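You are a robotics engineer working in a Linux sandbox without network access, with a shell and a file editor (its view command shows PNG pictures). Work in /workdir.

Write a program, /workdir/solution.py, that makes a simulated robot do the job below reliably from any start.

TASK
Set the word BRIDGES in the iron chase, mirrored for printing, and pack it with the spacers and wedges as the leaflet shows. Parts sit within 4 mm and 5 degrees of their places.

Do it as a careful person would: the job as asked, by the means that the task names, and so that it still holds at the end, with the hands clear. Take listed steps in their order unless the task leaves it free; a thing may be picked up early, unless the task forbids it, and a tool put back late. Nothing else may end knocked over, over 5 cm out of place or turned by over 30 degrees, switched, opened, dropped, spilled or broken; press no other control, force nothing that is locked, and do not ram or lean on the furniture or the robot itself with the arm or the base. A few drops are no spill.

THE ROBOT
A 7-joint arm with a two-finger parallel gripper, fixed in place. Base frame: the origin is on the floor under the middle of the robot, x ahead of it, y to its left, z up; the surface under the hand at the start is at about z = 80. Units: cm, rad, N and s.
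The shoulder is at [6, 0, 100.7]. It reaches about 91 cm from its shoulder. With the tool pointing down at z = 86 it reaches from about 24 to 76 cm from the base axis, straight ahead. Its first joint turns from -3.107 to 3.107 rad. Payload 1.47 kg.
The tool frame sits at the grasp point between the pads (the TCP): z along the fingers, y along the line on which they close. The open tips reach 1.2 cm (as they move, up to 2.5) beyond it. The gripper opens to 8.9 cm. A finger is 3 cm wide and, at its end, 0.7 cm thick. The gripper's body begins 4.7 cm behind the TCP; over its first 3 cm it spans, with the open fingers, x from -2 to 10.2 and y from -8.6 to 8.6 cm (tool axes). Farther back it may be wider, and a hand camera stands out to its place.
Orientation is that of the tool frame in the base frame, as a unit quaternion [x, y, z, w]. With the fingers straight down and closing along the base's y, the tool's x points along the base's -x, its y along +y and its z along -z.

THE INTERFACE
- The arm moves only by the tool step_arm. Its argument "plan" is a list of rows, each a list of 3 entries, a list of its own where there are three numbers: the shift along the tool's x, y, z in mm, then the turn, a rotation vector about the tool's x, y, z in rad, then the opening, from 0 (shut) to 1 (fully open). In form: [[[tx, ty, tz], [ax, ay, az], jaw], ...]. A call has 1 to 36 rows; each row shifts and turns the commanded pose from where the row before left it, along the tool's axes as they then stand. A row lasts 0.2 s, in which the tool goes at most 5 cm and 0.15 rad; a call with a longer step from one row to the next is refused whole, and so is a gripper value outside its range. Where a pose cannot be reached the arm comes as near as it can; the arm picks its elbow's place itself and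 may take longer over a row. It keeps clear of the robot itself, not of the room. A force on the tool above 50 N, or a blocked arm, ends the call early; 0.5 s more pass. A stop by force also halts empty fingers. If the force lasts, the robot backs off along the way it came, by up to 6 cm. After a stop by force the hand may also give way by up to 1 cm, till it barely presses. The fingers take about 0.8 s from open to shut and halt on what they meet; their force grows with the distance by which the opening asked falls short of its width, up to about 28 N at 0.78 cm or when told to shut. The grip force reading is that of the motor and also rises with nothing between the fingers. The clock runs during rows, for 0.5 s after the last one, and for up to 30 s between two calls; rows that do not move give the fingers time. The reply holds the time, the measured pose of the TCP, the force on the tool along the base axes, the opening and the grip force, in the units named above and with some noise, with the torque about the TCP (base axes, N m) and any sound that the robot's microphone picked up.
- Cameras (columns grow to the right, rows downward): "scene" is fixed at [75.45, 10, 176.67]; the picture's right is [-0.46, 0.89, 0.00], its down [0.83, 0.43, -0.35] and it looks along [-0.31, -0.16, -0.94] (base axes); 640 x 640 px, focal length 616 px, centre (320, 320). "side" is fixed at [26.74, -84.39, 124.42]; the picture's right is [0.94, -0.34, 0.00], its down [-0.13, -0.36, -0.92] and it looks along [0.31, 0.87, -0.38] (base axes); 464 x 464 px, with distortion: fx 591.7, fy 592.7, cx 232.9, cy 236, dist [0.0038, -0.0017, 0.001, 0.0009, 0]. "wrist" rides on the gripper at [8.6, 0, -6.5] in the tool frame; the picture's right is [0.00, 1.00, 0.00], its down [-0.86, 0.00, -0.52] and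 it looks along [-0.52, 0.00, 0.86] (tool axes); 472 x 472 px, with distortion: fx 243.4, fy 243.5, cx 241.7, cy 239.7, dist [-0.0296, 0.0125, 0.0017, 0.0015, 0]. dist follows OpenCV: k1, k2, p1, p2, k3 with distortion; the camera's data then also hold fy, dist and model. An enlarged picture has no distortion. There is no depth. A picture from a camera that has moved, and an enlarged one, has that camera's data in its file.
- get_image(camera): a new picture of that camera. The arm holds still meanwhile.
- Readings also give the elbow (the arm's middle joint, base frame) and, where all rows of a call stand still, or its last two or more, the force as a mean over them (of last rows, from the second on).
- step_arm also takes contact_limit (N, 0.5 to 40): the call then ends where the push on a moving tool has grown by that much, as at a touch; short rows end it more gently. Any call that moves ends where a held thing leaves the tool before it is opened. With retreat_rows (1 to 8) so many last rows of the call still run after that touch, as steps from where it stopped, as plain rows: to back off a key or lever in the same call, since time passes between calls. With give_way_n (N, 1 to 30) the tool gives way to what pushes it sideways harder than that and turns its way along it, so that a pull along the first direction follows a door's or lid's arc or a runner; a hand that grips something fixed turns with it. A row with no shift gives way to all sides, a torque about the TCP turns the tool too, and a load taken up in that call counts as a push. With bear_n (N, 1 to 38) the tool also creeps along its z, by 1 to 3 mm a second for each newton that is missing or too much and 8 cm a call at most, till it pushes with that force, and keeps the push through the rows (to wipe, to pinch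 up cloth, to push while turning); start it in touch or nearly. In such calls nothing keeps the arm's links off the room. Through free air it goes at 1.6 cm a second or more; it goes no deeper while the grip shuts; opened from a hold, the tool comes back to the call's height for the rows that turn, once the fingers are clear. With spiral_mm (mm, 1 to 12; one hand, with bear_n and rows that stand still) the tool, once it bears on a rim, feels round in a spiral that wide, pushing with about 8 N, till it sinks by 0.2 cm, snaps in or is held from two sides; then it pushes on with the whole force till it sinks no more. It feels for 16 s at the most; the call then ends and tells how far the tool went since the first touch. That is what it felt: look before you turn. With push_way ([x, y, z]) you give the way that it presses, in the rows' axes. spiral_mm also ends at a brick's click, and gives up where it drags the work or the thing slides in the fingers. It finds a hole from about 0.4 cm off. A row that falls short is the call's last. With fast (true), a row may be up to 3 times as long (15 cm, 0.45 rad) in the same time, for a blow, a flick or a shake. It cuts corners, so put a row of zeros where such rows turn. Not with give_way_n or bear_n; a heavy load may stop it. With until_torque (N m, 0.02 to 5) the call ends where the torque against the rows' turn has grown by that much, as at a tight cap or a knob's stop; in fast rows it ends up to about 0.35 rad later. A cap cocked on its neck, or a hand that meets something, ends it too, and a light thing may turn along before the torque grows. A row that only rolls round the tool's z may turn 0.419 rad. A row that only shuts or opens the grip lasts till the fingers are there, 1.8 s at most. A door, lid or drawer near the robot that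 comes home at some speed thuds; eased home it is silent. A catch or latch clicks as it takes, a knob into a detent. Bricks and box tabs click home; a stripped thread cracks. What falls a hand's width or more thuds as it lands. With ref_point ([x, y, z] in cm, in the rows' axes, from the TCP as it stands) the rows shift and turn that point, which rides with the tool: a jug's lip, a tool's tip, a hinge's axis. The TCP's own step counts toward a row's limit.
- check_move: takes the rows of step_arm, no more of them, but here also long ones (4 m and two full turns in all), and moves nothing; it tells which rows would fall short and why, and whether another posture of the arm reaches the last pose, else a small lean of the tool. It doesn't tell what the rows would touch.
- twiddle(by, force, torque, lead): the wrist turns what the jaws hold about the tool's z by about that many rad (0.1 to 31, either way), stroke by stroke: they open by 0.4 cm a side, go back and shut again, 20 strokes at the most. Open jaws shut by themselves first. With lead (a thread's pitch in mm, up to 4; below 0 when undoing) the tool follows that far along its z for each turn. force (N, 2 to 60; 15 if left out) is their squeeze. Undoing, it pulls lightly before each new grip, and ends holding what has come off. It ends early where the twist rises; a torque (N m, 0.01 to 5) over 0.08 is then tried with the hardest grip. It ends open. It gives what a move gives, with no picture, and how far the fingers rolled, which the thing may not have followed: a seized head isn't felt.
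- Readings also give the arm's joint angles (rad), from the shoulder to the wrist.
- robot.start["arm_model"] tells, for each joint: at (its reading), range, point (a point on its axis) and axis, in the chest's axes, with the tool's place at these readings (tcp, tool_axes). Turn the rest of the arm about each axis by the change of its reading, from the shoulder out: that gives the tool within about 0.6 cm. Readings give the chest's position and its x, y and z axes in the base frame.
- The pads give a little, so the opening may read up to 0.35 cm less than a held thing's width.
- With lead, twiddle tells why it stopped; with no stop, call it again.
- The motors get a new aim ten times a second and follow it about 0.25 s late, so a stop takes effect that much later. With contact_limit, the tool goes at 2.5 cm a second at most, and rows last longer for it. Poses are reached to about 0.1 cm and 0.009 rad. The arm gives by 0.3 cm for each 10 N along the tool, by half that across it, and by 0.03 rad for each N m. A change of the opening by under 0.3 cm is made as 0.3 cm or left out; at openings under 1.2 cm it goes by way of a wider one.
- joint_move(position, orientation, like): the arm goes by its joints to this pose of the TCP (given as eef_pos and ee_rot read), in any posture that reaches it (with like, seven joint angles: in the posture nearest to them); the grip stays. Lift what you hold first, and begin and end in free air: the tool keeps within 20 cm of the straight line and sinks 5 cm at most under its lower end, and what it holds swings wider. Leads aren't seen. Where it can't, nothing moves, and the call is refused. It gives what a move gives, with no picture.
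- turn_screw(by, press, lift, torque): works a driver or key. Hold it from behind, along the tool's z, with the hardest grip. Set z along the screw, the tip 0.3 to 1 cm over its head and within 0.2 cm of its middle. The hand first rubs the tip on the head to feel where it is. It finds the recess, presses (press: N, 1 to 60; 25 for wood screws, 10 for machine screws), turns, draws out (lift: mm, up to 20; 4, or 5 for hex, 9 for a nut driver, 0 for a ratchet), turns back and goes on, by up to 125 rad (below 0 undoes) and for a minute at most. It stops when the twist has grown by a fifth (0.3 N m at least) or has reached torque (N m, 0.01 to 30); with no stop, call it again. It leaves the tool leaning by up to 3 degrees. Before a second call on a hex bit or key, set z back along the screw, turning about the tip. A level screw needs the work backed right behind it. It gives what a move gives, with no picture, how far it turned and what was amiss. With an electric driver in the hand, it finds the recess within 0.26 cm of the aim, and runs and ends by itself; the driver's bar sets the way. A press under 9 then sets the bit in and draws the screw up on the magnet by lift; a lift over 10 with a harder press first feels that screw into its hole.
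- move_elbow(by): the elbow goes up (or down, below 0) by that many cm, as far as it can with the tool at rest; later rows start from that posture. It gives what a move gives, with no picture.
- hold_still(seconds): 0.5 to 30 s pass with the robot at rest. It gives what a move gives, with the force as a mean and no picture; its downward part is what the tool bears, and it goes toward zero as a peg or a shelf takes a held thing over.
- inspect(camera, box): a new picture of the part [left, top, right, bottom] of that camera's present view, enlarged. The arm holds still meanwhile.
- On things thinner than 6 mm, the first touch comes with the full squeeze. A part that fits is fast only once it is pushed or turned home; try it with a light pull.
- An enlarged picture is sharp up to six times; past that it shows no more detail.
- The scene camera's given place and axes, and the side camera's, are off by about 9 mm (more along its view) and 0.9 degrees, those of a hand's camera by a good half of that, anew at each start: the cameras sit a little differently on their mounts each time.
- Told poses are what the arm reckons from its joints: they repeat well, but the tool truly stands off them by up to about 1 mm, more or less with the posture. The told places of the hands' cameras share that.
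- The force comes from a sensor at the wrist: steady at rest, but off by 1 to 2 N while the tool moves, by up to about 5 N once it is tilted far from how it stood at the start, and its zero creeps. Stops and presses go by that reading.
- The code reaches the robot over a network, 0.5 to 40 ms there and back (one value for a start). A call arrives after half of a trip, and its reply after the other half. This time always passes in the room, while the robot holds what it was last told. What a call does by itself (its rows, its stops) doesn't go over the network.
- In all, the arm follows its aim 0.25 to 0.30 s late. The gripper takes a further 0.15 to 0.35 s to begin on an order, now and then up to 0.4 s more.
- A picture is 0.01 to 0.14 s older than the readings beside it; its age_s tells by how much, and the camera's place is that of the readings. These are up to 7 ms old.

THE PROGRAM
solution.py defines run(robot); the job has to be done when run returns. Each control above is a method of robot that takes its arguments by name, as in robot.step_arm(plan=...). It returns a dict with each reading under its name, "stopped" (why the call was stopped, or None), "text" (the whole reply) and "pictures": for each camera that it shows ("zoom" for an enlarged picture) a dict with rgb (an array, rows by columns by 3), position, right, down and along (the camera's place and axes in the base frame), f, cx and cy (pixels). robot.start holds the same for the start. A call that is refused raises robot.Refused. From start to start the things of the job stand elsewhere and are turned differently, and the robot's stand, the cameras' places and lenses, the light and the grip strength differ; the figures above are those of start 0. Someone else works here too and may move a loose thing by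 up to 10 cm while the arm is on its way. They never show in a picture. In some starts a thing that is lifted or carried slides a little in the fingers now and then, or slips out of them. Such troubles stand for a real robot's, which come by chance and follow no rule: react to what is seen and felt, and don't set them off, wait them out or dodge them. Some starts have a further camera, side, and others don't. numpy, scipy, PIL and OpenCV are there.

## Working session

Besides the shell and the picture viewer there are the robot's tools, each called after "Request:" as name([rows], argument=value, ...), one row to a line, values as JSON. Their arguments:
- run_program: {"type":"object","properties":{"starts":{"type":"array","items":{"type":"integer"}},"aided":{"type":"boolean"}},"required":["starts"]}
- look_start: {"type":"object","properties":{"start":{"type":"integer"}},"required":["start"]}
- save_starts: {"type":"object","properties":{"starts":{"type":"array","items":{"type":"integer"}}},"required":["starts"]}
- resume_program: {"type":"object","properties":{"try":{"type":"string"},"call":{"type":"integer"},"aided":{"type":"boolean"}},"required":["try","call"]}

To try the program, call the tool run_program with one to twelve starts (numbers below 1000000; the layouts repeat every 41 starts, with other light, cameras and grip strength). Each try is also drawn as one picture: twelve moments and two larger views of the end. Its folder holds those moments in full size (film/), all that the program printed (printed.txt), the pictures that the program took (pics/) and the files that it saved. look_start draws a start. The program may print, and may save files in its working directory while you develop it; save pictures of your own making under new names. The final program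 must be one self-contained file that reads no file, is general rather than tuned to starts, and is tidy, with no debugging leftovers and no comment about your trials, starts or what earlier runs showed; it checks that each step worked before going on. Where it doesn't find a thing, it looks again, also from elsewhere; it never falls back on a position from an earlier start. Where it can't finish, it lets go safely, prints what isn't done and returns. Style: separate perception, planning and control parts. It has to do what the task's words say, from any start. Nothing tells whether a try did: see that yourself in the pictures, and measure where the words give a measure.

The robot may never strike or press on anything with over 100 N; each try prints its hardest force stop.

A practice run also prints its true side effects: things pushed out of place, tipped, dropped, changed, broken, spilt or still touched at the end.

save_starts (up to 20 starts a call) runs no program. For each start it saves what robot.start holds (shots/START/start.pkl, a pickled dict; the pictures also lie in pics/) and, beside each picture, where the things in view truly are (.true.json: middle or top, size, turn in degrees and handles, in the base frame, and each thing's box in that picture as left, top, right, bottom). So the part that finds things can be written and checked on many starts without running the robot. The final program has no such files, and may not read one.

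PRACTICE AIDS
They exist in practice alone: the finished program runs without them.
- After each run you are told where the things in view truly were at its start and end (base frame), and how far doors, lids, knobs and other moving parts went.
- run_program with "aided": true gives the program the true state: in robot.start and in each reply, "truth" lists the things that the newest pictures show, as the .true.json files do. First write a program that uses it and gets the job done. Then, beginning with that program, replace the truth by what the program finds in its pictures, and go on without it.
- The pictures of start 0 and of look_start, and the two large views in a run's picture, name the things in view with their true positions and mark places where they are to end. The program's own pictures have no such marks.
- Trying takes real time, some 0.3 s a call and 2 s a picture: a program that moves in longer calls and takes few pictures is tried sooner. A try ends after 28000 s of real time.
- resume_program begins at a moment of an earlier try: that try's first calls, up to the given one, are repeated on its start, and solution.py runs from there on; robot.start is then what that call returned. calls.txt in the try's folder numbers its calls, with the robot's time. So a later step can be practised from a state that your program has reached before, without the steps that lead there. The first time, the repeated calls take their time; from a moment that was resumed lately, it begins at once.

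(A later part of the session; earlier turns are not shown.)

```bash
cd /workdir; cat src/vision.py; cat src/arm.py
```

```text
from parts import *
# ======================================================================================
# Perception: pictures, and fitting a shape to them
# ======================================================================================


class Lens:
    """What is known of the wrist camera: where it sits on the hand, and its colour cast."""

    def __init__(self, picture, tool):
        self.told = inverse(tool) @ make_pose(picture['position'], picture_axes(picture))
        self.mount = self.told.copy()
        self.focal, self.centre = picture['f'], np.array([picture['cx'], picture['cy']])
        self.size = np.array(picture['rgb'].shape[1::-1])
        self.white = np.ones(3, np.float32)


def picture_axes(picture):
    return Rotation.from_matrix(np.array([picture['right'], picture['down'], picture['along']]).T).as_matrix()


def sample(image, pixels):
    """An image's values at pixels that need not be whole."""
    pixels = np.asarray(pixels, np.float32)
    rows = pixels.reshape(len(pixels), -1, 2)
    values = cv2.remap(image, rows[..., 0], rows[..., 1], cv2.INTER_LINEAR, borderMode=cv2.BORDER_REPLICATE)
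    return values.reshape(pixels.shape[:-1] + image.shape[2:])


def tones_of(rgb):
    """Brightness and two differences of hue."""
    return rgb @ np.float32([[1, 2.7, 1.1], [1, -2.7, 1.1], [1, 0, -2.2]]) / 3


def blurred(rgb, blur):
    return cv2.GaussianBlur(np.float32(rgb), (0, 0), blur)


def ramp(values, zero, one):
    return np.clip((values - zero) / (one - zero), 0, 1)


def colour_maps(rgb, cell):
    """How well each pixel fits each colour of the marks; rgb is white-balanced, with cell cm to a pixel."""
    red, green, blue = np.moveaxis(rgb + 6, 2, 0)
    u, v = np.log(red / green), np.log(green / blue)
    warmth = np.maximum(red - blue, 0)
    window = np.ones((2 * int(0.5 / cell) + 1,) * 2, np.uint8)
    most, least = cv2.dilate(warmth, window), cv2.erode(warmth, window)
    ink = ramp((most - warmth) / (most - least + 0.25 * most + 3), 0.3, 0.55)
    is_green, is_red = ramp(u, -0.05, -0.18), ramp(u - 0.15 * v, 0.25, 0.36)
    wood = ramp(u, -0.02, 0.08) * ramp(v, 0.12, 0.25) * (1 - is_red)
    return np.array([wood, wood * (1 - ink), ink * (1 - is_green) * (1 - is_red), is_red * ramp(u, 1.35, 1.1),
                     ramp(v, 0.5, 0.75) * (1 - is_red), ramp(np.hypot(u, 0.6 * v), 0.25, 0.12), is_green])


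class View:
    """An undistorted wrist picture and the pose of the hand that took it."""

    def __init__(self, picture, tool, gap, lens):
        self.lens, self.rgb = lens, picture['rgb']
        self.focal, self.centre = picture['f'], np.array([picture['cx'], picture['cy']]) - 0.5
        self.size = np.array(self.rgb.shape[1::-1])
        self.tool = make_pose(tool[:3, 3], picture_axes(picture) @ lens.told[:3, :3].T)
        self.hand = (finger_boxes(gap) + palm_boxes(gap)).placed(self.tool)

    def clear(self, blockers=Boxes()):
        """A picture that is 1 where neither the hand nor a blocker is in the way."""
        clear = np.ones(self.rgb.shape[:2], np.float32)
        for corners in (self.hand + blockers).grown(0.25).corners():
            outline = cv2.convexHull(np.clip(self.project(corners), -2e4, 2e4).astype(np.int32))
            cv2.fillConvexPoly(clear, outline, 0)
        return cv2.erode(clear, np.ones((5, 5), np.uint8), borderValue=0)

    @property
    def eye(self):
        """The camera's pose."""
        return self.tool @ self.lens.mount

    def project(self, points, eye=None):
        """The pixels of points, seen from the view's own eye unless another is given."""
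        eye = self.eye if eye is None else eye
        local = (points - eye[:3, 3]) @ eye[:3, :3]
        return local[..., :2] / np.maximum(local[..., 2:], 0.1) * self.focal + self.centre

    def scale(self, point):
        """Pixels for each cm at a point."""
        return self.focal / max((point - self.eye[:3, 3]) @ self.eye[:3, 2], 1)

    def frames(self, points, border=4):
        """Which points lie within the picture."""
        pixels = self.project(points)
        return ((pixels > border) & (pixels < self.size - 1 - border)).all(-1)

    def shows(self, points, blockers=Boxes()):
        """Which points lie within the picture, with neither the hand nor a blocker before them."""
        return self.frames(points) & ~(self.hand.grown(0.1) + blockers).hide(self.eye[:3, 3], points)

    def facing(self, marks):
        """How squarely the better of each mark's faces is turned to the eye."""
        return (marks.normals * unit(self.eye[:3, 3] - marks.points)[..., None, :]).sum(-1).max(-1)

    def tones_at(self, pixels, blur):
        """The picture's tones at pixels, after a blur."""
        flat, rim = pixels.reshape(-1, 2), 3 * blur + 2
        (left, top), (right, bottom) = np.clip([flat.min(0) - rim, flat.max(0) + rim], 0, self.size - 1).astype(int)
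        return tones_of(sample(blurred(self.rgb[top:bottom + 1, left:right + 1], blur), pixels - [left, top]))

    def edges_near(self, marks, reach):
        """For each edge mark: its normal in the picture, the offset of the best edge along it, its strength."""
        pixels = self.project(marks.points)
        ways = unit(self.project(marks.points + 0.01 * marks.ways) - pixels)
        normals = ways[:, ::-1] * [1, -1]
        step = max(0.5, reach / 6)
        offsets = np.arange(-10, 11) * step
        spots = (pixels[:, None, None] + offsets[:, None, None] * normals[:, None, None]
                 + np.array([[-1.5], [0], [1.5]]) * max(step, 1) * ways[:, None, None])
        patch = self.tones_at(spots, 2 ** round(np.log2(step)) * 0.8 + 0.4)
        level = patch[..., 0].mean(axis=(1, 2))[:, None] + 25
        across = np.linalg.norm((patch[:, 2:] - patch[:, :-2]).mean(2), axis=2) / level
        along = np.linalg.norm(patch[:, 1:-1, 2] - patch[:, 1:-1, 0], axis=2) / level * step / (1.5 * max(step, 1))
        before, here, after = across[:, :-2], across[:, 1:-1], across[:, 2:]
        strength = here ** 2 / (here ** 2 + 4 * along[:, 1:-1] ** 2 + (0.04 * np.sqrt(step)) ** 2)
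        strength *= (here >= before) & (here > after)
        bend = np.minimum(before - 2 * here + after, -1e-9)
        places = offsets[2:-2] + step * np.clip(0.5 * (before - after) / bend, -1, 1)
        best = np.argmax(strength * here ** 0.3 * np.exp(-0.5 * (places / reach * 1.5) ** 2), axis=1)
        rows = np.arange(len(best))
        return normals, places[rows, best], strength[rows, best]


def showing(view, thing, blockers):
    """Which marks of a thing show in a view, and the marks where the thing stands."""
    marks = thing.shape.marks.placed(thing.pose)
    seen = (view.facing(marks) > np.where(marks.colours < 0, 0.03, 0.25)) & view.frames(marks.points)
    if seen.any():
        seen[seen] = view.shows(marks.points[seen], thing.solid.grown(-0.03) + blockers)
    return seen, marks


@dataclass
class Sighting:
    """The edges that one view shows near a thing's edge marks."""
    view: View
    points: np.ndarray      # the marks, in the thing's frame
    normals: np.ndarray     # across the edges, in the picture
    places: np.ndarray      # of the edges along those normals
    trust: np.ndarray
    scale: float            # pixels for each cm
    reach: float            # how far off the edges were sought

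    def misses(self, pose, mount):
        """How far the marks are off the edges, with the thing at a pose and the camera at a place on the hand."""
        pixels = self.view.project(carry(pose, self.points), self.view.tool @ mount)
        return ((pixels * self.normals).sum(1) - self.places) / self.scale


def sightings_of(thing, views, reach, blockers):
    """The edges within a reach of a thing's, for each view that shows enough of it."""
    sightings = []
    for view in views:
        seen, marks = showing(view, thing, blockers)
        seen &= marks.colours < 0
        if seen.sum() > 5:
            scale = view.scale(thing.centre)
            pixels = max(reach * scale, 1.5)
            normals, offsets, strength = view.edges_near(marks[seen], pixels)
            places = (view.project(marks.points[seen]) * normals).sum(1) + offsets
            sightings.append(Sighting(view, thing.shape.marks.points[seen], normals, places,
                                      strength * marks.weights[seen], scale, pixels / scale))
    return sightings


def robust_step(misses, slopes, sightings, change, spread):
    """The step that best removes the misses, heeding outliers little and keeping the whole change near its spread."""
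    trust = np.concatenate([sighting.trust for sighting in sightings])
    reach = np.concatenate([np.full(len(sighting.trust), sighting.reach) for sighting in sightings])
    step = np.zeros(len(change))
    for _ in range(4):
        weights = trust / (0.5 * reach) ** 2 / (1 + ((misses + slopes @ step) / (0.4 * reach)) ** 2)
        step = -np.linalg.solve(slopes.T @ (slopes * weights[:, None]) + np.diag(spread ** -2.0),
                                slopes.T @ (weights * misses) + change / spread ** 2)
    return step


def fit_together(things, frames, spreads, lens_spread, views, reaches, blockers):
    """Moves things, and the camera's place on the hand, until the things' edges lie on those in the pictures.

    A spread is how far a pose is expected to be off along and about the axes of its frame.
    Reaches are the distances at which edges are sought, round after round.
    """
    lens, things = views[0].lens, [Thing(thing.shape, thing.pose) for thing in things]
    frames, spread = np.array([*frames, lens.mount]), np.ravel([*spreads, lens_spread])
    starts = inverse(frames) @ [*(thing.pose for thing in things), lens.mount]
    free, change = np.flatnonzero(spread), np.zeros(len(spread))

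    def poses_after(change):
        moves = change.reshape(-1, 6)
        return frames @ make_pose(moves[:, :3], spin(moves[:, 3:])) @ starts

    def misses_after(change, groups):
        *poses, mount = poses_after(change)
        return np.concatenate([seen.misses(pose, mount) for pose, group in zip(poses, groups) for seen in group])

    for reach in reaches:
        groups = [sightings_of(thing, views, reach, blockers + solids_of(t for t in things if t is not thing))
                  for thing in things]
        if not any(groups):
            break
        misses = misses_after(change, groups)
        slopes = np.array([misses_after(change + step, groups) - misses for step in 1e-4 * np.eye(len(spread))[free]])
        change[free] += robust_step(misses, slopes.T / 1e-4, sum(groups, []), change[free], spread[free])
        *poses, lens.mount = poses_after(change)
        things = [Thing(thing.shape, pose) for thing, pose in zip(things, poses)]
    return things


def fit(thing, views, reaches, spread, blockers=Boxes(), frame=None, lens_spread=np.zeros(6)):
    """Fits one thing to the pictures; its spread is in its own frame unless another is given."""
    frame = thing.pose if frame is None else frame
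    return fit_together([thing], [frame], [spread], lens_spread, views, reaches, blockers)[0] if views else thing
from planning import *
# ======================================================================================
# Control
# ======================================================================================

TABLE = 80.0    # the height of the table top, roughly
MOST_ROWS = 36  # in one call


class Arm:
    """Turns stances into rows and keeps track of where the arm was sent and where it is."""

    def __init__(self, robot):
        self.robot = robot
        self.read(robot.start)
        self.opening = self.gap
        azimuth = np.arctan2(self.tool[1, 3], self.tool[0, 3])
        self.aim = stance_of(self.tool, azimuth - robot.start['joint angles'][6])

    def read(self, reply):
        """Takes in the readings of a reply."""
        self.tool = make_pose(reply['eef_pos'], Rotation.from_quat(reply['ee_rot']).as_matrix())
        self.gap, self.force = reply['finger_gap'], np.array(reply['force'])
        self.reply = reply

    def rows(self, stances):
        """The rows that lead from the commanded stance through further ones."""
        poses = [pose_of(s) for s in [self.aim, *stances]]
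        steps = [inverse(a) @ b for a, b in zip(poses, poses[1:])]
        jaw = float(np.clip(self.opening / WIDEST_GAP, 0, 1))
        return [[(10 * s[:3, 3]).tolist(), rotvec_of(s[:3, :3]).tolist(), jaw] for s in steps]

    def spread(self, way, step, turn):
        """Stances along a way, with a rest at each of its corners."""
        return [s for a, b in zip([self.aim, *way], way) for s in between(a, b, step, turn) + [b]]

    def can_follow(self, way):
        """Whether the arm can reach all along a way."""
        stances = [s for a, b in zip([self.aim, *way], way) for s in between(a, b, 20, 0.6)]
        return not self.robot.check_move(plan=self.rows(stances)).get('would fall short')

    def follow(self, way, step=4.0, turn=0.14, limit=None, bear=None):
        """Goes through the stances of a way, up to a contact limit or bearing down.  Returns whether it arrived."""
        stances = self.spread(way, step, turn)
        forces = {name: force for name, force in (('contact_limit', limit), ('bear_n', bear)) if force}
        for first in range(0, len(stances), MOST_ROWS):
            batch = stances[first:first + MOST_ROWS]
            self.read(self.robot.step_arm(plan=self.rows(batch), **forces))
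            if self.reply['stopped']:
                self.aim = self.stop_point([self.aim, *batch])
                return False
            self.aim = batch[-1]
            error = stance_of(self.tool, self.aim[3]) - self.aim
            self.aim = self.aim + error * (1 if np.linalg.norm(error[:3]) > 0.3 else 0.3)
        return True

    def stop_point(self, stances):
        """Where on its way the commanded pose was left by a stop."""
        way = np.array([s for a, b in zip(stances, stances[1:]) for s in between(a, b, 0.02, 0.002)])
        here = stance_of(self.tool, way[np.argmin(np.linalg.norm(way[:, :3] - self.tool[:3, 3], axis=1)), 3])
        misses = np.linalg.norm((way - here) * [1, 1, 1, 10, 10, 10], axis=1)
        return way[np.argmin(misses)] if misses.min() < 0.4 else here

    @property
    def wound_up(self):
        """Whether the shoulder has drifted far round from the way to the hand, or the wrist has flipped over."""
        joints = self.reply['joint angles']
        return abs(joints[0] - np.arctan2(self.tool[1, 3], self.tool[0, 3])) > 1.3 or joints[5] < 0

    def unwind(self, stance):
        """Goes by the joints to a stance, with the elbow over the way to the hand.  Returns whether it could."""
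        tool, azimuth = pose_of(stance), float(np.arctan2(stance[1], stance[0]))
        try:
            self.read(self.robot.joint_move(position=tool[:3, 3].tolist(),
                                            orientation=Rotation.from_matrix(tool[:3, :3]).as_quat().tolist(),
                                            like=[azimuth, 0.0, 0.0, 1.5, 0.0, 1.5, azimuth - float(stance[3])]))
        except self.robot.Refused:
            return False
        self.aim = stance_of(self.tool, stance[3])
        return True

    def set_gap(self, gap):
        """Drives the fingers towards a gap, and returns the gap that they reach."""
        self.opening = gap
        self.read(self.robot.step_arm(plan=self.rows([self.aim])))
        return self.gap

    def picture(self, camera, box):
        """An enlarged picture of a box in a camera's view."""
        return self.robot.inspect(camera=camera, box=[int(round(b)) for b in box])['pictures']['zoom']
```

```bash
cd /workdir; cat src/parts.py; cat src/hand.py; cat src/head.py; sed -n 165,182p src/planning.py | head -5; grep -n "def workable" -A32 src/planning.py
```

```text
from hand import *
# ======================================================================================
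# Models: the parts and the bench
# ======================================================================================

WOOD, BARE, INK, RED, BRASS, STEEL, GREEN = range(7)    # colours; BARE is the wood right beside a glyph's ink


@dataclass
class Marks:
    """Sample points on a thing.  An edge mark has a direction, a face mark a colour."""
    points: np.ndarray
    ways: np.ndarray
    normals: np.ndarray     # two for each mark; it shows where either is turned to the eye
    colours: np.ndarray     # -1 on edges
    weights: np.ndarray

    def __add__(self, other):
        return Marks(*[np.concatenate(pair) for pair in zip(vars(self).values(), vars(other).values())])

    def __getitem__(self, which):
        return Marks(*[column[which] for column in vars(self).values()])

    def placed(self, pose):
        turn = pose[:3, :3].T
        return Marks(carry(pose, self.points), self.ways @ turn, self.normals @ turn, self.colours, self.weights)


def joined(pieces):
    return sum(pieces[1:], pieces[0])


def edge_marks(a, b, normals, spacing=0.14, weight=1.0):
    """Marks along a straight edge, short of its corners."""
    a, b = np.array(a, float), np.array(b, float)
    length = np.linalg.norm(b - a)
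    count = int(np.clip(length / spacing, 1, 44))
    along = 0.5 + (1 - min(0.24 / length, 0.5)) * ((np.arange(count) + 0.5) / count - 0.5)
    return Marks(a + along[:, None] * (b - a), np.tile(unit(b - a), (count, 1)),
                 np.broadcast_to(np.array(normals, float), (count, 2, 3)), np.full(count, -1),
                 np.full(count, weight * np.sqrt(length / count * spacing)))


def face_marks(points, normal, colour, weight):
    """Marks of one colour on a face, which share a weight."""
    count = len(points)
    normals = np.broadcast_to(np.array(normal, float), (count, 2, 3))
    return Marks(np.array(points, float), np.zeros((count, 3)), normals, np.full(count, colour),
                 np.full(count, weight / count))


def block_marks(span, colour, skip=()):
    """Edges and faces of an axis-parallel block, without the faces whose normals are in skip."""
    span = np.reshape(span, (3, 2)).astype(float)
    pieces = []
    for (i, j), (si, sj) in itertools.product(((0, 1), (0, 2), (1, 2)), itertools.product((0, 1), repeat=2)):
        ends = span.T.copy()
        ends[:, i], ends[:, j] = span[i, si], span[j, sj]
        pieces.append(edge_marks(*ends, [np.eye(3)[i] * (2 * si - 1), np.eye(3)[j] * (2 * sj - 1)]))
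    for i, side in itertools.product(range(3), (0, 1)):
        normal = np.eye(3)[i] * (2 * side - 1)
        if not any(normal @ other > 0.5 for other in skip):
            axes = [np.linspace(lo + 0.3, hi - 0.3, int(np.clip((hi - lo) / 0.6, 2, 14))) for lo, hi in span]
            axes[i] = span[i, side]
            pieces.append(face_marks(grid(*axes), normal, colour, 0.5 * np.delete(np.ptp(span, axis=1), i).sum()))
    return joined(pieces)


def border_marks(half_x, half_y, z, facing):
    """A level rectangle's edges; facing gives, from a side's outward normal, the normal that makes it show."""
    corners = [np.array([sx * half_x, sy * half_y, z]) for sx, sy in ((1, -1), (1, 1), (-1, 1), (-1, -1))]
    return joined([edge_marks(a, b, facing(unit(np.cross(b - a, Z))))
                   for a, b in zip(corners, corners[1:] + corners[:1])])


@dataclass(eq=False)
class Shape:
    """A rigid thing in its own frame: z up from the middle of its foot, x along it or across a letter."""
    name: str
    kind: str
    size: tuple
    boxes: Boxes                # what the hand has to keep clear of
    solid: Boxes                # what blocks the view
    marks: Marks
    handle: tuple = ()          # the span of the block that the fingers may pinch
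    symmetric: bool = True      # the same after half a turn about z

    @property
    def radius(self):
        return np.hypot(*self.size[:2]) / 2

    def centre(self, pose):
        return carry(pose, Z * self.size[2] / 2)


# The mirrored glyphs as strokes with rounded corners, and the widths of their blocks.
GLYPHS = {
    'B': (2.6, [[(.87, -1.8), (.87, 1.8)], [(1.14, 1.53), (-.77, 1.53), (-.77, .09), (1.14, .09)],
                [(1.14, .09), (-.87, .09), (-.87, -1.53), (1.14, -1.53)]]),
    'R': (2.7, [[(.92, -1.8), (.92, 1.8)], [(1.19, 1.53), (-.82, 1.53), (-.82, -.09), (1.19, -.09)],
                [(.07, 0), (-.95, -1.66)]]),
    'I': (1.3, [[(0, -1.8), (0, 1.8)]]),
    'D': (2.8, [[(.97, -1.8), (.97, 1.8)], [(1.24, 1.53), (-.97, 1.53), (-.97, -1.53), (1.24, -1.53)]]),
    'G': (2.9, [[(-1.09, .92), (-.8, 1.53), (1.02, 1.53), (1.02, -1.53), (-1.02, -1.53), (-1.02, .11)],
                [(-1.29, -.15), (.16, -.15)]]),
    'E': (2.2, [[(.68, -1.8), (.68, 1.8)], [(.95, 1.53), (-.95, 1.53)], [(.95, .06), (-.68, .06)],
                [(.95, -1.53), (-.95, -1.53)]]),
    'S': (2.4, [[(-.84, .92), (-.55, 1.53), (.77, 1.53), (.77, 0), (-.77, 0), (-.77, -1.53), (.55, -1.53),
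                 (.84, -.92)]])}
LETTER_LENGTH, LETTER_HEIGHT, LETTER_SHOULDER = 4.0, 2.3, 2.0


def glyph_mask(strokes):
    """A glyph drawn at 100 pixels a cm about the middle of a 500 pixel square; rows go along y."""
    mask = np.zeros((500, 500), np.uint8)
    for stroke in map(np.array, strokes):
        line = [stroke[0]]
        for a, b, c in zip(stroke, stroke[1:], stroke[2:]):
            p, q = (b + (end - b) * min(0.5, 0.65 / np.linalg.norm(end - b)) for end in (a, c))
            line += [(1 - t) ** 2 * p + 2 * t * (1 - t) * b + t * t * q for t in np.linspace(0.01, 0.99, 9)]
        line = np.array(line + [stroke[-1]])
        ways = unit(np.diff(line, axis=0))
        across = unit(np.r_[ways[:1], ways[:-1] + ways[1:], ways[-1:]])[:, ::-1] * [0.265, -0.265]
        outline = np.r_[line + across, (line - across)[::-1]]
        cv2.fillPoly(mask, [np.round((outline * 100 + 250) * 16).astype(np.int32)], 1, shift=4)
    return mask


def letter_shape(letter):
    """A wooden block with a raised, inked glyph."""
    width, strokes = GLYPHS[letter]
    mask = glyph_mask(strokes)
    body = (-width / 2, width / 2, -LETTER_LENGTH / 2, LETTER_LENGTH / 2, 0, LETTER_SHOULDER)
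    pieces = [block_marks(body, WOOD, skip=[Z])]
    for contour in cv2.findContours(mask, cv2.RETR_LIST, cv2.CHAIN_APPROX_NONE)[0]:
        line = np.c_[(contour[:, 0] - 250) / 100, np.full(len(contour), LETTER_HEIGHT)]
        ahead, behind = unit(np.roll(line, -8, 0) - line), unit(line - np.roll(line, 8, 0))
        keep = np.flatnonzero((ahead * behind).sum(1) > 0.85)[::13]
        pieces.append(Marks(line[keep], unit(ahead + behind)[keep], np.tile(Z, (len(keep), 2, 1)),
                            np.full(len(keep), -1), np.full(len(keep), 0.14)))
    points = grid(np.arange(0.1 - width / 2, width / 2, 0.2), np.arange(-1.9, 2, 0.2), LETTER_HEIGHT)
    depth = ndimage.distance_transform_edt(mask) - ndimage.distance_transform_edt(1 - mask)
    depth = depth[tuple(np.round(points[:, 1::-1] * 100 + 250).astype(int).T)] / 100
    pieces += [face_marks(points[depth > 0.14], Z, INK, 8), face_marks(points[depth < -0.14], Z, BARE, 8)]
    return Shape(f'letter {letter}', 'letter', (width, LETTER_LENGTH, LETTER_HEIGHT),
                 Boxes.spanning(body, (0.15 - width / 2, width / 2 - 0.15, -1.8, 1.8, 1, LETTER_HEIGHT)),
                 Boxes.spanning(body), joined(pieces), body, symmetric=letter in 'IS')


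def spacer_shape(name, length):
    """A red-brown bar with slightly rounded edges."""
    body = (-length / 2, length / 2, -0.65, 0.65, 0, 1.6)
    boxes, marks = Boxes.spanning(body), block_marks(np.add(body, [0.012, -0.012] * 3), RED)
    return Shape(name, 'spacer', (length, 1.3, 1.6), boxes, boxes, marks, body)


def wedge_shape(name, length):
    """A steel bar that narrows towards its foot, with a brass knob on a neck."""
    bar, foot = (-length / 2, length / 2, -0.75, 0.75, 0.9, 1.4), (-length / 2, length / 2, -0.57, 0.57, 0, 0.9)
    neck, knob = (-0.55, 0.55, -0.38, 0.38, 1.4, 2.25), (-1.3, 1.3, -0.6, 0.6, 2.25, 3.87)
    rounded_knob = (-1.24, 1.24, -0.54, 0.54, 2.31, 3.81)
    bar_marks = block_marks(bar, STEEL, skip=[X, -X, Y, -Y])
    foot_marks = block_marks(foot, STEEL, skip=[X, -X, Y, -Y, Z])
    knob_marks = block_marks(rounded_knob, BRASS)
    knob_marks.weights *= np.where(knob_marks.colours < 0, 0.6, 2)
    marks = bar_marks[bar_marks.points[:, 2] > 1.35] + foot_marks[foot_marks.points[:, 2] < 0.05] + knob_marks
    return Shape(name, 'wedge', (length, 1.5, 3.87), Boxes.spanning(bar, foot, neck, knob),
                 Boxes.spanning(bar, foot, neck, rounded_knob), marks, knob)


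CHASE_SIZE, CHASE_ROOM, CHASE_FLOOR = (22.4, 10.7, 1.3), (20.06, 8.28), 0.37


def chase_shape():
    """An iron frame round a steel floor, with a strip of the green board at either end."""
    (long, wide, high), (room_long, room_wide) = np.array(CHASE_SIZE) / [2, 2, 1], np.array(CHASE_ROOM) / 2
    boxes = Boxes.spanning((-long, long, -wide, wide, 0, CHASE_FLOOR),
                           *[(-long, long, s * room_wide, s * wide, 0, high) for s in (-1, 1)],
                           *[(s * room_long, s * long, -wide, wide, 0, high) for s in (-1, 1)])
    marks = (border_marks(room_long + 0.03, room_wide + 0.03, high - 0.02, lambda out: out)
             + border_marks(room_long, room_wide, 0.44, lambda out: -out)
             + border_marks(long, wide, high - 0.07, lambda out: -out)
             + face_marks(grid(np.linspace(-9, 9, 10), [-3, 0, 3], CHASE_FLOOR), Z, STEEL, 15)
             + face_marks(grid([-12.5, 12.5], np.linspace(-5, 5, 6), 0), Z, GREEN, 15))
    return Shape('chase', 'chase', CHASE_SIZE, boxes, boxes, marks)


def board_shape():
    """The green board that the chase and most of the parts lie on."""
    body = Boxes.spanning((-34, 34, -9.5, 9.5, 0, 1.5))
    cover = face_marks(grid([-32, -26, -20, -14, 14, 20, 26, 32], [-8, -3, 3, 8], 1.5), Z, GREEN, 60)
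    return Shape('board', 'board', (68, 19, 1.5), body, body, border_marks(33.8, 9.3, 1.5, lambda out: Z) + cover)


def leaflet_shape():
    """A sheet that slopes back along y from the middle of its lower edge, and the stand behind it."""
    slope = make_pose(0.5 * Z, spin(X * np.radians(60)))
    margins = np.r_[grid([-20.5, 20.5], np.arange(-14, 15, 2), 0), grid(np.arange(-18, 19, 3), -14.5, 0)]
    sheet = border_marks(21, 15.05, 0, lambda out: Z) + face_marks(margins, Z, STEEL, 30)
    sheet = sheet.placed(slope @ make_pose(15.05 * Y))
    solid = Boxes.spanning((-21, 21, 0, 30.1, -0.6, 0)).placed(slope)
    stand = Boxes.spanning((-21.3, 21.3, -0.3, 30.4, -1, 0.1)).placed(slope) + Boxes.spanning(
        (-21.3, 21.3, -0.5, 19.6, 0, 1.2), (-21.3, 21.3, 7, 19.6, 0, 12), (-21.3, 21.3, 13, 19.6, 0, 22))
    return Shape('leaflet', 'leaflet', (42, 19.3, 26.5), stand, solid, sheet, symmetric=False)


LETTERS = [letter_shape(letter) for letter in 'BRIDGES']
LONG_SPACER, SHORT_SPACER = spacer_shape('long spacer', 19.9), spacer_shape('short spacer', 4.0)
LONG_WEDGE, SHORT_WEDGE = wedge_shape('long wedge', 14.0), wedge_shape('short wedge', 3.8)
PARTS = [*LETTERS, LONG_SPACER, LONG_SPACER, SHORT_SPACER, LONG_WEDGE, SHORT_WEDGE]
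CHASE, BOARD, LEAFLET = chase_shape(), board_shape(), leaflet_shape()


@dataclass(eq=False)
class Thing:
    """A shape at a pose, with how well the pictures bore that out."""
    shape: Shape
    pose: np.ndarray
    match: float = 1.0
    evidence: float = 0.0

    def adopt(self, other):
        """Takes over a newer estimate."""
        vars(self).update(vars(other))

    def turned(self):
        """The thing after half a turn about its own z."""
        return Thing(self.shape, self.pose @ make_pose(rotation=spin(Z * np.pi)))

    @property
    def centre(self):
        return self.shape.centre(self.pose)

    @property
    def boxes(self):
        return self.shape.boxes.placed(self.pose)

    @property
    def solid(self):
        return self.shape.solid.placed(self.pose)


def boxes_of(things):
    return sum((thing.boxes for thing in things), Boxes())


def solids_of(things):
    return sum((thing.solid for thing in things), Boxes())


def forme_of(chase, parts):
    """The chase and some parts in it as one rigid thing."""
    back, things = inverse(chase.pose), [chase, *parts]
    marks = joined([thing.shape.marks.placed(back @ thing.pose) for thing in things])
    return Thing(replace(CHASE, solid=solids_of(things).placed(back), marks=marks), chase.pose)
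from geometry import *
# ======================================================================================
# Models: the hand
# ======================================================================================

WIDEST_GAP = 8.89
FINGER_HALF_WIDTH = 1.5


def tip_reach(gap):
    """How far the fingertips stand beyond the TCP; they swing on links 5.5 cm long."""
    return np.sqrt(5.5 ** 2 - (3.5465 - (WIDEST_GAP - gap) / 2) ** 2) - 3.0


def finger_boxes(gap):
    """Both fingers in the tool frame.  They thicken in steps from their tips up."""
    tip, pad = tip_reach(gap), gap / 2
    steps = [(FINGER_HALF_WIDTH, 0.82, 0, 0.75), (FINGER_HALF_WIDTH, 1.45, 0.75, 3.2), (1.7, 2.6, 3.2, 4.8)]
    return Boxes.spanning(*[(-half, half, side * pad, side * (pad + thick), tip - start, tip - end)
                            for half, thick, start, end in steps for side in (-1, 1)])


def palm_boxes(gap):
    """The finger links and the gripper's body."""
    return Boxes.spanning((-1.9, 1.9, -gap / 2 - 4.2, gap / 2 + 4.2, -9.5, tip_reach(gap) - 4.8),
                          (-3.8, 3.8, -5.3, 5.3, -15, -5.7))


def wrist_boxes():
    """The connector, the camera, its bracket and the wrist."""
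    return Boxes.spanning((-6.8, -3.8, -1.8, 1.8, -12.5, -7.8), (6.8, 10.3, -1.8, 1.8, -8.7, -4.7),
                          (3.8, 9.5, -1.8, 1.8, -13, -7), (-5, 5, -5, 5, -29, -15))


def hand_boxes(gap):
    return finger_boxes(gap) + palm_boxes(gap) + wrist_boxes()


def hold_at(tip, closing, fingers, gap):
    """The tool pose that has the middle of the fingertips at tip."""
    return make_pose(tip - fingers * tip_reach(gap), np.array([np.cross(closing, fingers), closing, fingers]).T)


def way_out(tools):
    """The steepest way up that keeps the pads in their planes."""
    closing = tools[..., :3, 1]
    return unit(Z - closing * closing[..., 2:])
"""Sets the word BRIDGES in the chase, mirrored for printing, and packs it with the spacers and wedges.

The file has these parts, each built on those before it:

    Geometry      poses, stances and sets of boxes
    Models        the shapes of the hand, the parts and the bench
    Perception    fits those shapes to pictures from the wrist camera, and keeps the scene
    Planning      the slots in the chase; grips, routes, viewpoints and pushes
    Control       moves the arm, takes the pictures and handles the parts
    The job       fills the slots in the leaflet's order and checks each

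Lengths are in cm, angles in rad and forces in N.  A pose is a 4 x 4 matrix in the robot's base frame.
A stance is a tool pose given as (x, y, z, heading, lean x, lean y).
"""
import itertools
from dataclasses import dataclass, field, replace

import cv2
import numpy as np
from scipy import ndimage
from scipy.spatial.transform import Rotation
            yield stance_of(tool)


# ======================================================================================
# Planning: grips, and spots to put a part down
189:def workable(part, pose, holds, width, merits, scene, skew=0.0):
190-    """Those of the holds, all of one width, that the hand can take on a part that is taken to be at a pose."""
191-    tools = pose @ holds
192-    keep = (strain(tools) < 0) & (lean_of(tools) < 1.1)
193-    holds, tools, merits = holds[keep], tools[keep], merits[keep]
194-    frame, obstacles, grips = inverse(part.pose) @ pose, scene.obstacles(part) + part.boxes, []
195-    above = tools + make_pose(1.5 * way_out(tools)) - np.eye(4)
196-    pinching = finger_boxes(width).clearances(tools, scene.obstacles(part), 0.45)
197-    body = (palm_boxes(width + 1.2 + 3 * skew) + wrist_boxes()).clearances(tools, obstacles, 1.5)
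198-    for play in (0.6, 0.3):
199-        opening = width + 2 * play + 3 * skew
200-        room = np.min([pinching, *(finger_boxes(opening).clearances(t, obstacles, 0.45) for t in (tools, above))], 0)
201-        total = merits + 5 * np.minimum(room, play) + body - lean_of(tools) - 0.3 * np.maximum(strain(tools) + 3, 0)
202-        grips += [Grip(frame, holds[i], width, opening, total[i]) for i in np.flatnonzero((room > 0.1) & (body > 0.4))]
203-    return grips
204-
205-
206-def setting_grips(part, slot, scene):
207-    """Grips with which a part goes straight into its slot, the best first.
208-
209-    The fingertips stay over the chase's wall.  Beside a neighbour, the part juts out of the fingers towards it.
210-    """
211-    turn, shape = slot.place[:3, :3].T, part.shape
212-    across, along = np.abs(turn.T @ np.ptp(np.reshape(shape.handle, (3, 2)), axis=1))[:2]
213-    if shape.kind == 'wedge':
214-        options = [(Y, along, 0, 2.6)] + [(X, across, 0, 2.6)] * (shape is SHORT_WEDGE)
215-    elif shape is LONG_SPACER:
216-        options = [(Y, along, offset, 0.9) for offset in (0, -2, 2, -4, 4)]
217-    else:
218-        options = [(Y, along, across / 2 - 0.25 - FINGER_HALF_WIDTH, 1.15 if shape.kind == 'letter' else 1.08)]
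219-    grips = []
220-    for (closing, width, offset, height), sign in itertools.product(options, (1, -1)):
221-        hold = hold_at(turn @ [offset, 0, height], sign * turn @ closing, -Z, width)
```

```bash
cd /workdir; cat dev/trace.py dev/chaos.py dev/replay.py dev/ed.py dev/u29.py; ls runs | tail -30
```

```text
from job import *
import pickle, time, traceback
np.set_printoptions(precision=2, suppress=True, linewidth=220)
_L = open('trace.txt', 'w'); _S = dict(depth=0, truth={}, calls=0, t=0, views=[], comp=None)
def _log(*a): print(f"{_S['calls']:4d} {_S['t']:5.0f} " + ' ' * _S['depth'] + ' '.join(str(x) for x in a), file=_L, flush=True)
def _nm(t): return t.shape.name if isinstance(t, Thing) else getattr(t, 'name', '')
def _true(t):
    c = [x for x in _S['truth'].get(t.shape.name.lower(), [])]
    if not c: return ''
    x = min(c, key=lambda x: np.linalg.norm(t.centre - x['centre'])); return f" true-off {t.centre - x['centre']} yaw {x.get('yaw')} tilt {x.get('tilt')}"
def _th(t): return f"{t.shape.name} {t.centre} yaw {np.degrees(yaw_of(t.pose)):.0f} tilt {np.degrees(tilt_of(t.pose)):.0f} m{t.match:.2f}/{t.evidence:.0f}" + _true(t)
class _Robot:
    def __init__(s, r): s.r = r; s.start = r.start; s.Refused = r.Refused
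    def __getattr__(s, n):
        def f(**k):
            r = getattr(s.r, n)(**k); _S['calls'] += 1; _S['t'] = r.get('t', _S['t'])
            T = {}
            for x in r.get('truth', []):
                if 'centre' in x: T.setdefault(x['name'].replace(' block', '').replace('iron ', ''), []).append(x)
            _S['truth'].update(T)
            if n == 'step_arm' and (r['stopped'] or 'contact_limit' in k or 'bear_n' in k):
                _log(f"> {len(k['plan'])}r lim {k.get('contact_limit')} at {r['eef_pos']} F {r['force']} gap {r['finger_gap']}", str(r['stopped'] or '')[:110])
            if 'joint angles' in r: _S['q'] = np.round(r['joint angles'], 1)
            if n == 'joint_move': _log('joint_move', _S['q'])
            if n == 'check_move' and r.get('would fall short'): _log('> short', str(r['would fall short'])[:160])
            return r
        return f
def _wrap(cls, name, after=None):
    old = getattr(cls, name)
    def f(self, *a, **k):
        _log(name, *[_nm(x) for x in a if _nm(x)]); _S['depth'] += 1; t0 = time.process_time()
        try:
            r = old(self, *a, **k)
            if after: after(self, r, *a)
            return r
        except Setback as e: (getattr(e, 'seen', 0) or _log('SETBACK', e)); e.seen = 1; raise
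        finally: _S['depth'] -= 1
    setattr(cls, name, f)
def _parts(s, *a):
    for p in s.scene.parts: _log(_th(p))
    _log('clutter', s.scene.clutter.centres[:, :2].round(0).tolist()[:12], len(s.scene.clutter))
def _forme(s, *a):
    c = _S['comp']; o = []
    for sl, p in assign(c.slots, c.scene).items():
        if p and c.scene.in_chase(p, 1):
            e = sl.error(p, c.scene.bench.chase); ok = sl.is_filled_by(p, c.scene.bench.chase)
            o.append(f"{sl.name.replace('letter ', '')} {e[0][0]:.2f},{e[0][1]:.2f}" + (f",z{e[0][2]:.2f}" if abs(e[0][2]) > .1 else '') + (f" {np.degrees(e[1]).round(0)}" if np.linalg.norm(e[1]) > .025 else '') + (f' m{p.match:.2f}' if p.match < .65 else '') + ('' if ok else ' NOT'))
    _log('FORME', ' | '.join(o))
_wrap(Scout, 'find_bench', lambda s, r: [_log(_th(t)) for t in vars(s.scene.bench).values()] if r else 0)
_wrap(Scout, 'survey', _parts); _wrap(Scout, 'examine', lambda s, r, p, *a: _log(_th(p), len(r), 'views')); _wrap(Scout, 'check_forme', _forme)
_wrap(Handler, 'pick', lambda s, r, p, *a: _log(r and f"gap {s.arm.gap} open {s.mover.grip.opening:.1f} stance {s.arm.aim} q {_S['q']}"))
for _n in 'advance recover set_aside'.split(): _wrap(Compositor, _n)
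for _n in 'set_in put_down snug roll_over drag'.split(): _wrap(Handler, _n)
_work = Compositor.work
def _w(s):
    try: _work(s)
    except Exception: _log(traceback.format_exc()); raise
Compositor.work = _w
_fit_held = fit_held
def fit_held(part, view, gap):
    r = _fit_held(part, view, gap); d = inverse(view.tool) @ r.pose @ inverse(part.pose) @ view.tool
    _log('held', view.tool[:3, :3].T @ (r.centre - part.centre), np.degrees(rotvec_of(d[:3, :3])).round(1), _th(r)); return r
_refit = Scene.refit_chase
def _rf(s, *v):
    b = s.bench.chase.pose.copy(); r = _refit(s, *v); c = s.bench.chase
    _log('chase', r, (c.pose - b)[:2, 3], f'{np.degrees(yaw_of(c.pose) - yaw_of(b)):.1f} m{c.match:.2f}'); return r
Scene.refit_chase = _rf
_snap = Scout.snap
def _sn(s, point, radius):
    old = s.arm.picture; got = []
    s.arm.picture = lambda *a: got.append(old(*a)) or got[0]
    v = _snap(s, point, radius); del s.arm.picture
    p = dict(got[0]); p['rgb'] = cv2.imencode('.jpg', p['rgb'], [1, 97, cv2.IMWRITE_JPEG_SAMPLING_FACTOR, cv2.IMWRITE_JPEG_SAMPLING_FACTOR_444])[1]
    sc = s.scene; b = sc.bench
    _S['views'].append(dict(call=_S['calls'], pic=p, tool=s.arm.tool.copy(), gap=s.arm.gap, mount=s.lens.mount.copy(), told=s.lens.told, white=s.lens.white,
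        parts=[(PARTS.index(t.shape), t.pose.copy()) for t in sc.parts], bench=b and [t.pose.copy() for t in vars(b).values()], truth=dict(_S['truth']), radius=radius))
    return v
Scout.snap = _sn
_init = Compositor.__init__
def _in(s, r): _init(s, r); _S['comp'] = s
Compositor.__init__ = _in
_run = run
def run(robot):
    try: _run(_Robot(robot))
    except Exception: _log(traceback.format_exc()); print(traceback.format_exc()[-700:])
    print('calls', _S['calls'], 't', _S['t'], 'cpu', round(time.process_time()), 'MB', __import__('resource').getrusage(0).ru_maxrss // 1024)
    pickle.dump(_S['views'], open('views.pkl', 'wb'))
from job import *
# practice only: lets parts fall out of the fingers on the way, to exercise the recovery
import zlib
_C = dict(left=4, rng=None, last=None)
_follow = Mover.follow
def _chaos(s, way, **how):
    if _C['rng'] is None: _C['rng'] = np.random.default_rng(zlib.crc32(s.arm.robot.start['pictures']['wrist']['rgb'].tobytes()))
    rng = _C['rng']
    if s.part and how.get('step') == 3.0 and _C['left'] and rng.random() < {'letter': .17, 'spacer': .4, 'wedge': .45}[s.part.shape.kind] * (.3 if s.part.shape is _C['last'] else 1):
        _C['left'] -= 1; _C['last'] = s.part.shape; arm = s.arm
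        st = arm.spread(way, 3.0, .14); n = int(rng.integers(1, len(st) + 1)); st = st[max(0, 0):n][:34]
        rows = arm.rows(st); k = max(len(rows) - 2, 0)
        for r in rows[k:]: r[2] = min((s.grip.width + .8) / WIDEST_GAP, 1)
        arm.read(arm.robot.step_arm(plan=rows + [[[0, 0, 0], [0, 0, 0], rows[-1][2]]] * 2)); arm.aim = st[-1]
        _log('CHAOS drop', s.part.shape.name, arm.aim); print('chaos', s.part.shape.name)
        arm.follow([arm.aim + [0, 0, 2.5, 0, 0, 0]]) if setattr(arm, 'opening', s.grip.width + .8) is None else 0
        arm.set_gap(0)
        return _follow(s, [arm.aim])
    return _follow(s, way, **how)
Mover.follow = _chaos
"""Replay helpers: views.pkl of a traced run -> View objects, scenes, truths"""
from data import *
from planning import *
def records(run): return pickle.load(open(f'runs/{run}/views.pkl','rb'))
def lens_of(r):
    L=Lens.__new__(Lens); L.told=r['told']; L.mount=r['mount'].copy(); L.white=r['white']; L.focal=243.4; L.centre=np.array([241.7,239.7]); L.size=np.array([472,472]); return L
def view_of(r,lens=None):
    p=dict(r['pic']); p['rgb']=cv2.imdecode(p['rgb'],1); v=View(p,r['tool'],r['gap'],lens or lens_of(r)); v.call=r['call']; return v
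def views_of(rs):
    L=lens_of(rs[-1]); return [view_of(r,L) for r in rs]
def scene_of(r):
    s=Scene(Bench(*[Thing(sh,p.copy()) for sh,p in zip((CHASE,BOARD,LEAFLET),r['bench'])])); s.parts=[Thing(PARTS[i],p.copy()) for i,p in r['parts']]; return s
def between_calls(R,a,b): return [r for r in R if a<=r['call']<=b]
def off(t,r):
    c=r['truth'].get(t.shape.name.lower(),[])
    if not c: return None
    x=min(c,key=lambda x:np.linalg.norm(t.centre-x['centre'])); return t.centre-x['centre']
def named(s,n): return [p for p in s.parts if p.shape.name==n]
def nudged(pose, change): return pose @ make_pose(change[:3], spin(change[3:]))
def sub(path, *pairs):
    s=open(path).read()
    for a,b in pairs:
        assert s.count(a)==1,(path,a,s.count(a))
        s=s.replace(a,b)
    open(path,'w').write(s)
def cut(path,start,end,new):
    s=open(path).read(); i=s.index(start); j=s.index(end,i) if end else len(s); open(path,'w').write(s[:i]+new+s[j:])
def rep(mod,a,b): sub(f'src/{mod}.py',(a,b))
from replay import *
R=records('024_start53'); ims=[]
for a,b in ((226,232),(232,238)):
    rs=between_calls(R,a+1,b); V=views_of(rs); s=scene_of(rs[-1]); p=max(named(s,'long spacer'),key=lambda p:s.in_chase(p)); bl=s.blockers(p); print(len(V),off(p,rs[-1]),rs[-1]['truth']['long spacer'])
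    t=recognise(p,[],V,s); f=refine(p,V,bl); print(off(t,rs[-1]),t.match,off(f,rs[-1]),f.match)
    ims+=[draw(v,[t],bl) for v in V[:2]]
sheet(ims,2)
019_start12
019_start16
019_start18
019_start19
019_start7
020_start49
020_start50
020_start51
020_start55
021_start20
021_start21
021_start22
021_start23
021_start24
021_start25
022_start21
022_start22
022_start24
023_start21
023_start22
023_start24
023_start54
023_start62
023_start63
024_start48
024_start53
024_start61
024_start63
024_start64
024_start66
```

```bash
cd /workdir; grep -v "^ *[0-9]* *[0-9]* *> " runs/024_start53/trace.txt | cut -c1-210 | sed -n 18,130p
```

```text
 101   104  letter I [57.57  2.46 82.72] yaw 75 tilt 0 m0.76/17 true-off [-0.03 -0.14  0.02] yaw 75.0 tilt 0
 101   104  clutter [[72.0, 26.0], [74.0, 26.0]] 2
 101   104 advance far spacer long spacer
 101   104  examine long spacer
 107   140   long spacer [ 60.51 -37.8   82.17] yaw 90 tilt 0 m0.77/20 true-off [-0.09 -0.   -0.13] yaw -90.0 tilt 0 2 views
 107   140  pick long spacer
 115   154   gap 1.29 open 2.5 stance [ 60.52 -37.85  87.82   1.57   0.    -0.  ] q [-0.7  0.8  0.1  1.2 -0.1  1.2 -2.1]
 115   154  set_in far spacer
 117   156   CHAOS drop long spacer [ 60.52 -37.85  88.27   1.57   0.    -0.  ]
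 120   158   SETBACK the long spacer slipped out
 120   158 recover
 121   160  survey
 145   178   long wedge [ 49.69 -28.98  83.39] yaw -5 tilt 0 m0.77/18 true-off [-0.11 -0.08 -0.01] yaw -5.0 tilt 0
 145   178   short wedge [47.42 -6.67 83.37] yaw 90 tilt 1 m0.69/9 true-off [-0.08 -0.07 -0.03] yaw -90.0 tilt 0
 145   178   long spacer [ 45.3  -40.08  82.27] yaw 7 tilt 0 m0.85/16 true-off [-0.1  -0.08 -0.03] yaw 7.0 tilt 0
 145   178   short spacer [ 55.17 -42.57  82.26] yaw 5 tilt 0 m0.84/11 true-off [-0.13 -0.07 -0.04] yaw 5.0 tilt 0
 145   178   letter B [49.57  9.28 82.66] yaw -86 tilt 1 m0.77/25 true-off [-0.03 -0.12 -0.04] yaw -86.0 tilt 0
 145   178   letter G [46.46  4.19 82.64] yaw -51 tilt 0 m0.79/25 true-off [-0.04 -0.11 -0.06] yaw -51.0 tilt 0
 145   178   letter R [57.23 18.55 82.65] yaw 77 tilt 0 m0.75/23 true-off [ 0.03 -0.15 -0.05] yaw 78.0 tilt 0
 145   178   letter D [48.11 19.57 82.69] yaw -50 tilt 0 m0.77/23 true-off [ 0.01 -0.13 -0.01] yaw -50.0 tilt 0
 145   178   letter S [ 51.98 -50.97  81.13] yaw 9 tilt 0 m0.74/21 true-off [-0.12 -0.07 -0.07] yaw 9.0 tilt 0
 145   178   letter E [63.09 15.37 82.62] yaw -147 tilt 0 m0.70/19 true-off [-0.01 -0.13 -0.08] yaw -147.0 tilt 0
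 145   178   letter I [57.55  2.47 82.68] yaw 75 tilt 0 m0.76/17 true-off [-0.05 -0.13 -0.02] yaw 75.0 tilt 0
 145   178   long spacer [ 60.39 -37.87  82.22] yaw 89 tilt 1 m0.88/17 true-off [-0.11 -0.17 -0.08] yaw -91.0 tilt 0
 145   178   clutter [[72.0, 26.0], [74.0, 26.0]] 2
 145   178 advance far spacer long spacer
 145   178  examine long spacer
 151   187   long spacer [ 60.4  -37.78  82.17] yaw 89 tilt 0 m0.76/18 true-off [-0.1  -0.08 -0.13] yaw -91.0 tilt 0 2 views
 151   187  pick long spacer
 159   201   gap 1.33 open 2.5 stance [ 60.42 -37.85  87.8    1.55  -0.     0.  ] q [-0.8  0.8  0.3  1.2 -0.2  1.2 -2.1]
 159   201  set_in far spacer
 161   204   CHAOS drop long spacer [ 59.09 -16.93  88.68   1.57   0.04   0.  ]
 164   207   SETBACK the long spacer slipped out
 164   207 recover
 165   208  survey
 183   221   long wedge [ 49.71 -28.99  83.38] yaw -5 tilt 0 m0.70/16 true-off [-0.09 -0.09 -0.02] yaw -5.0 tilt 0
 183   221   short wedge [47.45 -6.67 83.37] yaw 90 tilt 0 m0.72/10 true-off [-0.05 -0.07 -0.03] yaw -90.0 tilt 0
 183   221   long spacer [ 45.3  -40.08  82.27] yaw 7 tilt 0 m0.85/16 true-off [-0.1  -0.08 -0.03] yaw 7.0 tilt 0
 183   221   short spacer [ 55.22 -42.56  82.29] yaw 5 tilt 0 m0.66/9 true-off [-0.08 -0.06 -0.01] yaw 5.0 tilt 0
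 183   221   letter B [49.57  9.28 82.66] yaw -86 tilt 1 m0.77/25 true-off [-0.03 -0.12 -0.04] yaw -86.0 tilt 0
 183   221   letter G [46.46  4.19 82.64] yaw -51 tilt 0 m0.79/25 true-off [-0.04 -0.11 -0.06] yaw -51.0 tilt 0
 183   221   letter R [57.23 18.55 82.65] yaw 77 tilt 0 m0.75/23 true-off [ 0.03 -0.15 -0.05] yaw 78.0 tilt 0
 183   221   letter D [48.11 19.57 82.69] yaw -50 tilt 0 m0.77/23 true-off [ 0.01 -0.13 -0.01] yaw -50.0 tilt 0
 183   221   letter S [ 51.98 -50.97  81.13] yaw 9 tilt 0 m0.74/21 true-off [-0.12 -0.07 -0.07] yaw 9.0 tilt 0
 183   221   letter E [63.09 15.37 82.62] yaw -147 tilt 0 m0.70/19 true-off [-0.01 -0.13 -0.08] yaw -147.0 tilt 0
 183   221   letter I [57.56  2.51 82.6 ] yaw 75 tilt 0 m0.79/19 true-off [-0.04 -0.09 -0.1 ] yaw 75.0 tilt 0
 183   221   long spacer [ 59.14 -18.36  83.17] yaw 89 tilt 3 m0.83/16 true-off [-0.06 -0.16 -0.13] yaw -91.0 tilt 3
 183   221   clutter [[72.0, 26.0], [74.0, 26.0]] 2
 183   221  check_forme
 189   230   chase True [0.04 0.03] 0.0 m0.77
 189   230   FORME far spacer 4.11,-1.57,z0.73 [-0. -3. -1.] NOT
 189   230 advance far spacer long spacer
 189   230  examine long spacer
 195   236   long spacer [ 59.19 -18.3   82.99] yaw 89 tilt 4 m0.84/20 true-off [-0.01 -0.1  -0.31] yaw -91.0 tilt 3 2 views
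 195   236  pick long spacer
 203   248   gap 1.29 open 1.9 stance [ 59.24 -18.12  88.52   1.56  -0.06   0.01] q [-0.6  0.4  0.3  1.8 -0.2  1.  -1.7]
 203   248  set_in far spacer
 206   249   held [-0.03  0.   -0.07] [ 0.   2.1 -0. ] long spacer [ 58.92 -13.75  86.14] yaw -90 tilt 5 m0.91/9 true-off [-0.08 -0.05 -0.26] yaw -90.0 tilt 3
 206   249   chase True [ 0.03 -0.01] 0.1 m0.87
 219   269  snug long spacer far spacer
 226   280  check_forme
 232   285   chase True [-0.01  0.03] 0.1 m0.67
 232   285   FORME far spacer 0.15,-0.03,z0.59 [-1. -2.  0.] NOT
 232   285 advance far spacer long spacer
 232   285  examine long spacer
 238   291   long spacer [ 60.77 -14.3   82.82] yaw -90 tilt 3 m0.83/19 true-off [-0.03 -0.1  -0.38] yaw -90.0 tilt 3 2 views
 238   291 advance letter B letter B
 238   291  examine letter B
 244   298   letter B [49.56  9.35 82.69] yaw -86 tilt 0 m0.79/27 true-off [-0.04 -0.05 -0.01] yaw -86.0 tilt 0 2 views
 244   298  pick letter B
 252   310   gap 4.01 open 5.2 stance [49.57  9.8  88.1   1.64  0.    0.  ] q [-0.6  0.1  0.9  2.3 -0.1  0.9 -1.4]
 252   310  set_in letter B
 255   314   held [-0.01  0.   -0.02] [ 0. -0.  0.] letter B [ 56.87 -22.31  86.12] yaw -90 tilt 0 m0.60/14 true-off [-0.03 -0.11  0.02] yaw -90.0 tilt 0
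 255   314   chase True [0.04 0.15] 0.0 m0.84
 266   329  snug letter B letter B
 273   340  check_forme
 279   345   chase True [-0.03 -0.11] 0.1 m0.63
 279   345   FORME far spacer 0.19,-0.05,z0.61 [-1. -3.  0.] NOT | B -0.04,0.06
 279   345 advance far spacer long spacer
 279   345  examine long spacer
 285   350   long spacer [ 60.78 -14.31  82.84] yaw -90 tilt 3 m0.82/19 true-off [-0.02 -0.11 -0.36] yaw -90.0 tilt 3 2 views
 285   350 advance letter R letter R
 285   350  examine letter R
 291   357   letter R [57.18 18.63 82.63] yaw 78 tilt 0 m0.77/24 true-off [-0.02 -0.07 -0.07] yaw 78.0 tilt 0 2 views
 291   357  pick letter R
 299   371   gap 4.01 open 4.6 stance [57.17 18.21 88.03  1.35 -0.   -0.  ] q [-0.3  0.4  0.7  1.9 -0.3  1.  -0.8]
 299   371  set_in letter R
 302   377   held [-0.04  0.    0.16] [-0.  -1.8  0. ] letter R [ 56.95 -19.49  85.79] yaw -90 tilt 2 m0.70/19 true-off [-0.05  0.01 -0.01] yaw -90.0 tilt 1
 302   377   chase True [-0.06  0.09] -0.3 m0.84
 313   393  snug letter R letter R
 320   404  check_forme
 326   409   chase True [0.03 0.  ] 0.1 m0.62
 326   409   FORME far spacer 0.18,0.06,z0.33 [-1. -2.  0.] NOT | B -0.02,0.00 | R -0.04,0.03 m0.63
 326   409 advance far spacer long spacer
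 326   409  examine long spacer
 332   416   long spacer [ 60.75 -14.29  82.96] yaw -90 tilt 2 m0.88/21 true-off [-0.05 -0.09 -0.24] yaw -90.0 tilt 3 2 views
 332   416  examine letter R
 338   424   letter R [ 58.08 -20.15  83.02] yaw -91 tilt 0 m0.75/21 true-off [-0.02 -0.05 -0.08] yaw -91.0 tilt 0 2 views
 338   424  set_aside letter R far spacer
 338   424   pick letter R
 338   424    False
 338   424   pick letter R
 338   424    False
 338   424   pick letter B
 338   424    False
 338   424   drag letter R
 345   471 advance far spacer long spacer
 345   471  examine long spacer
 351   476   long spacer [ 60.78 -14.21  82.89] yaw -90 tilt 3 m0.88/20 true-off [-0.02 -0.01 -0.31] yaw -90.0 tilt 3 2 views
 351   476 advance letter R letter R
 351   476  examine letter R
 357   484   letter R [ 57.2  -18.07  83.05] yaw -90 tilt 0 m0.73/22 true-off [-0.   -0.07 -0.05] yaw -90.0 tilt 0 2 views
 357   484  pick letter R
```

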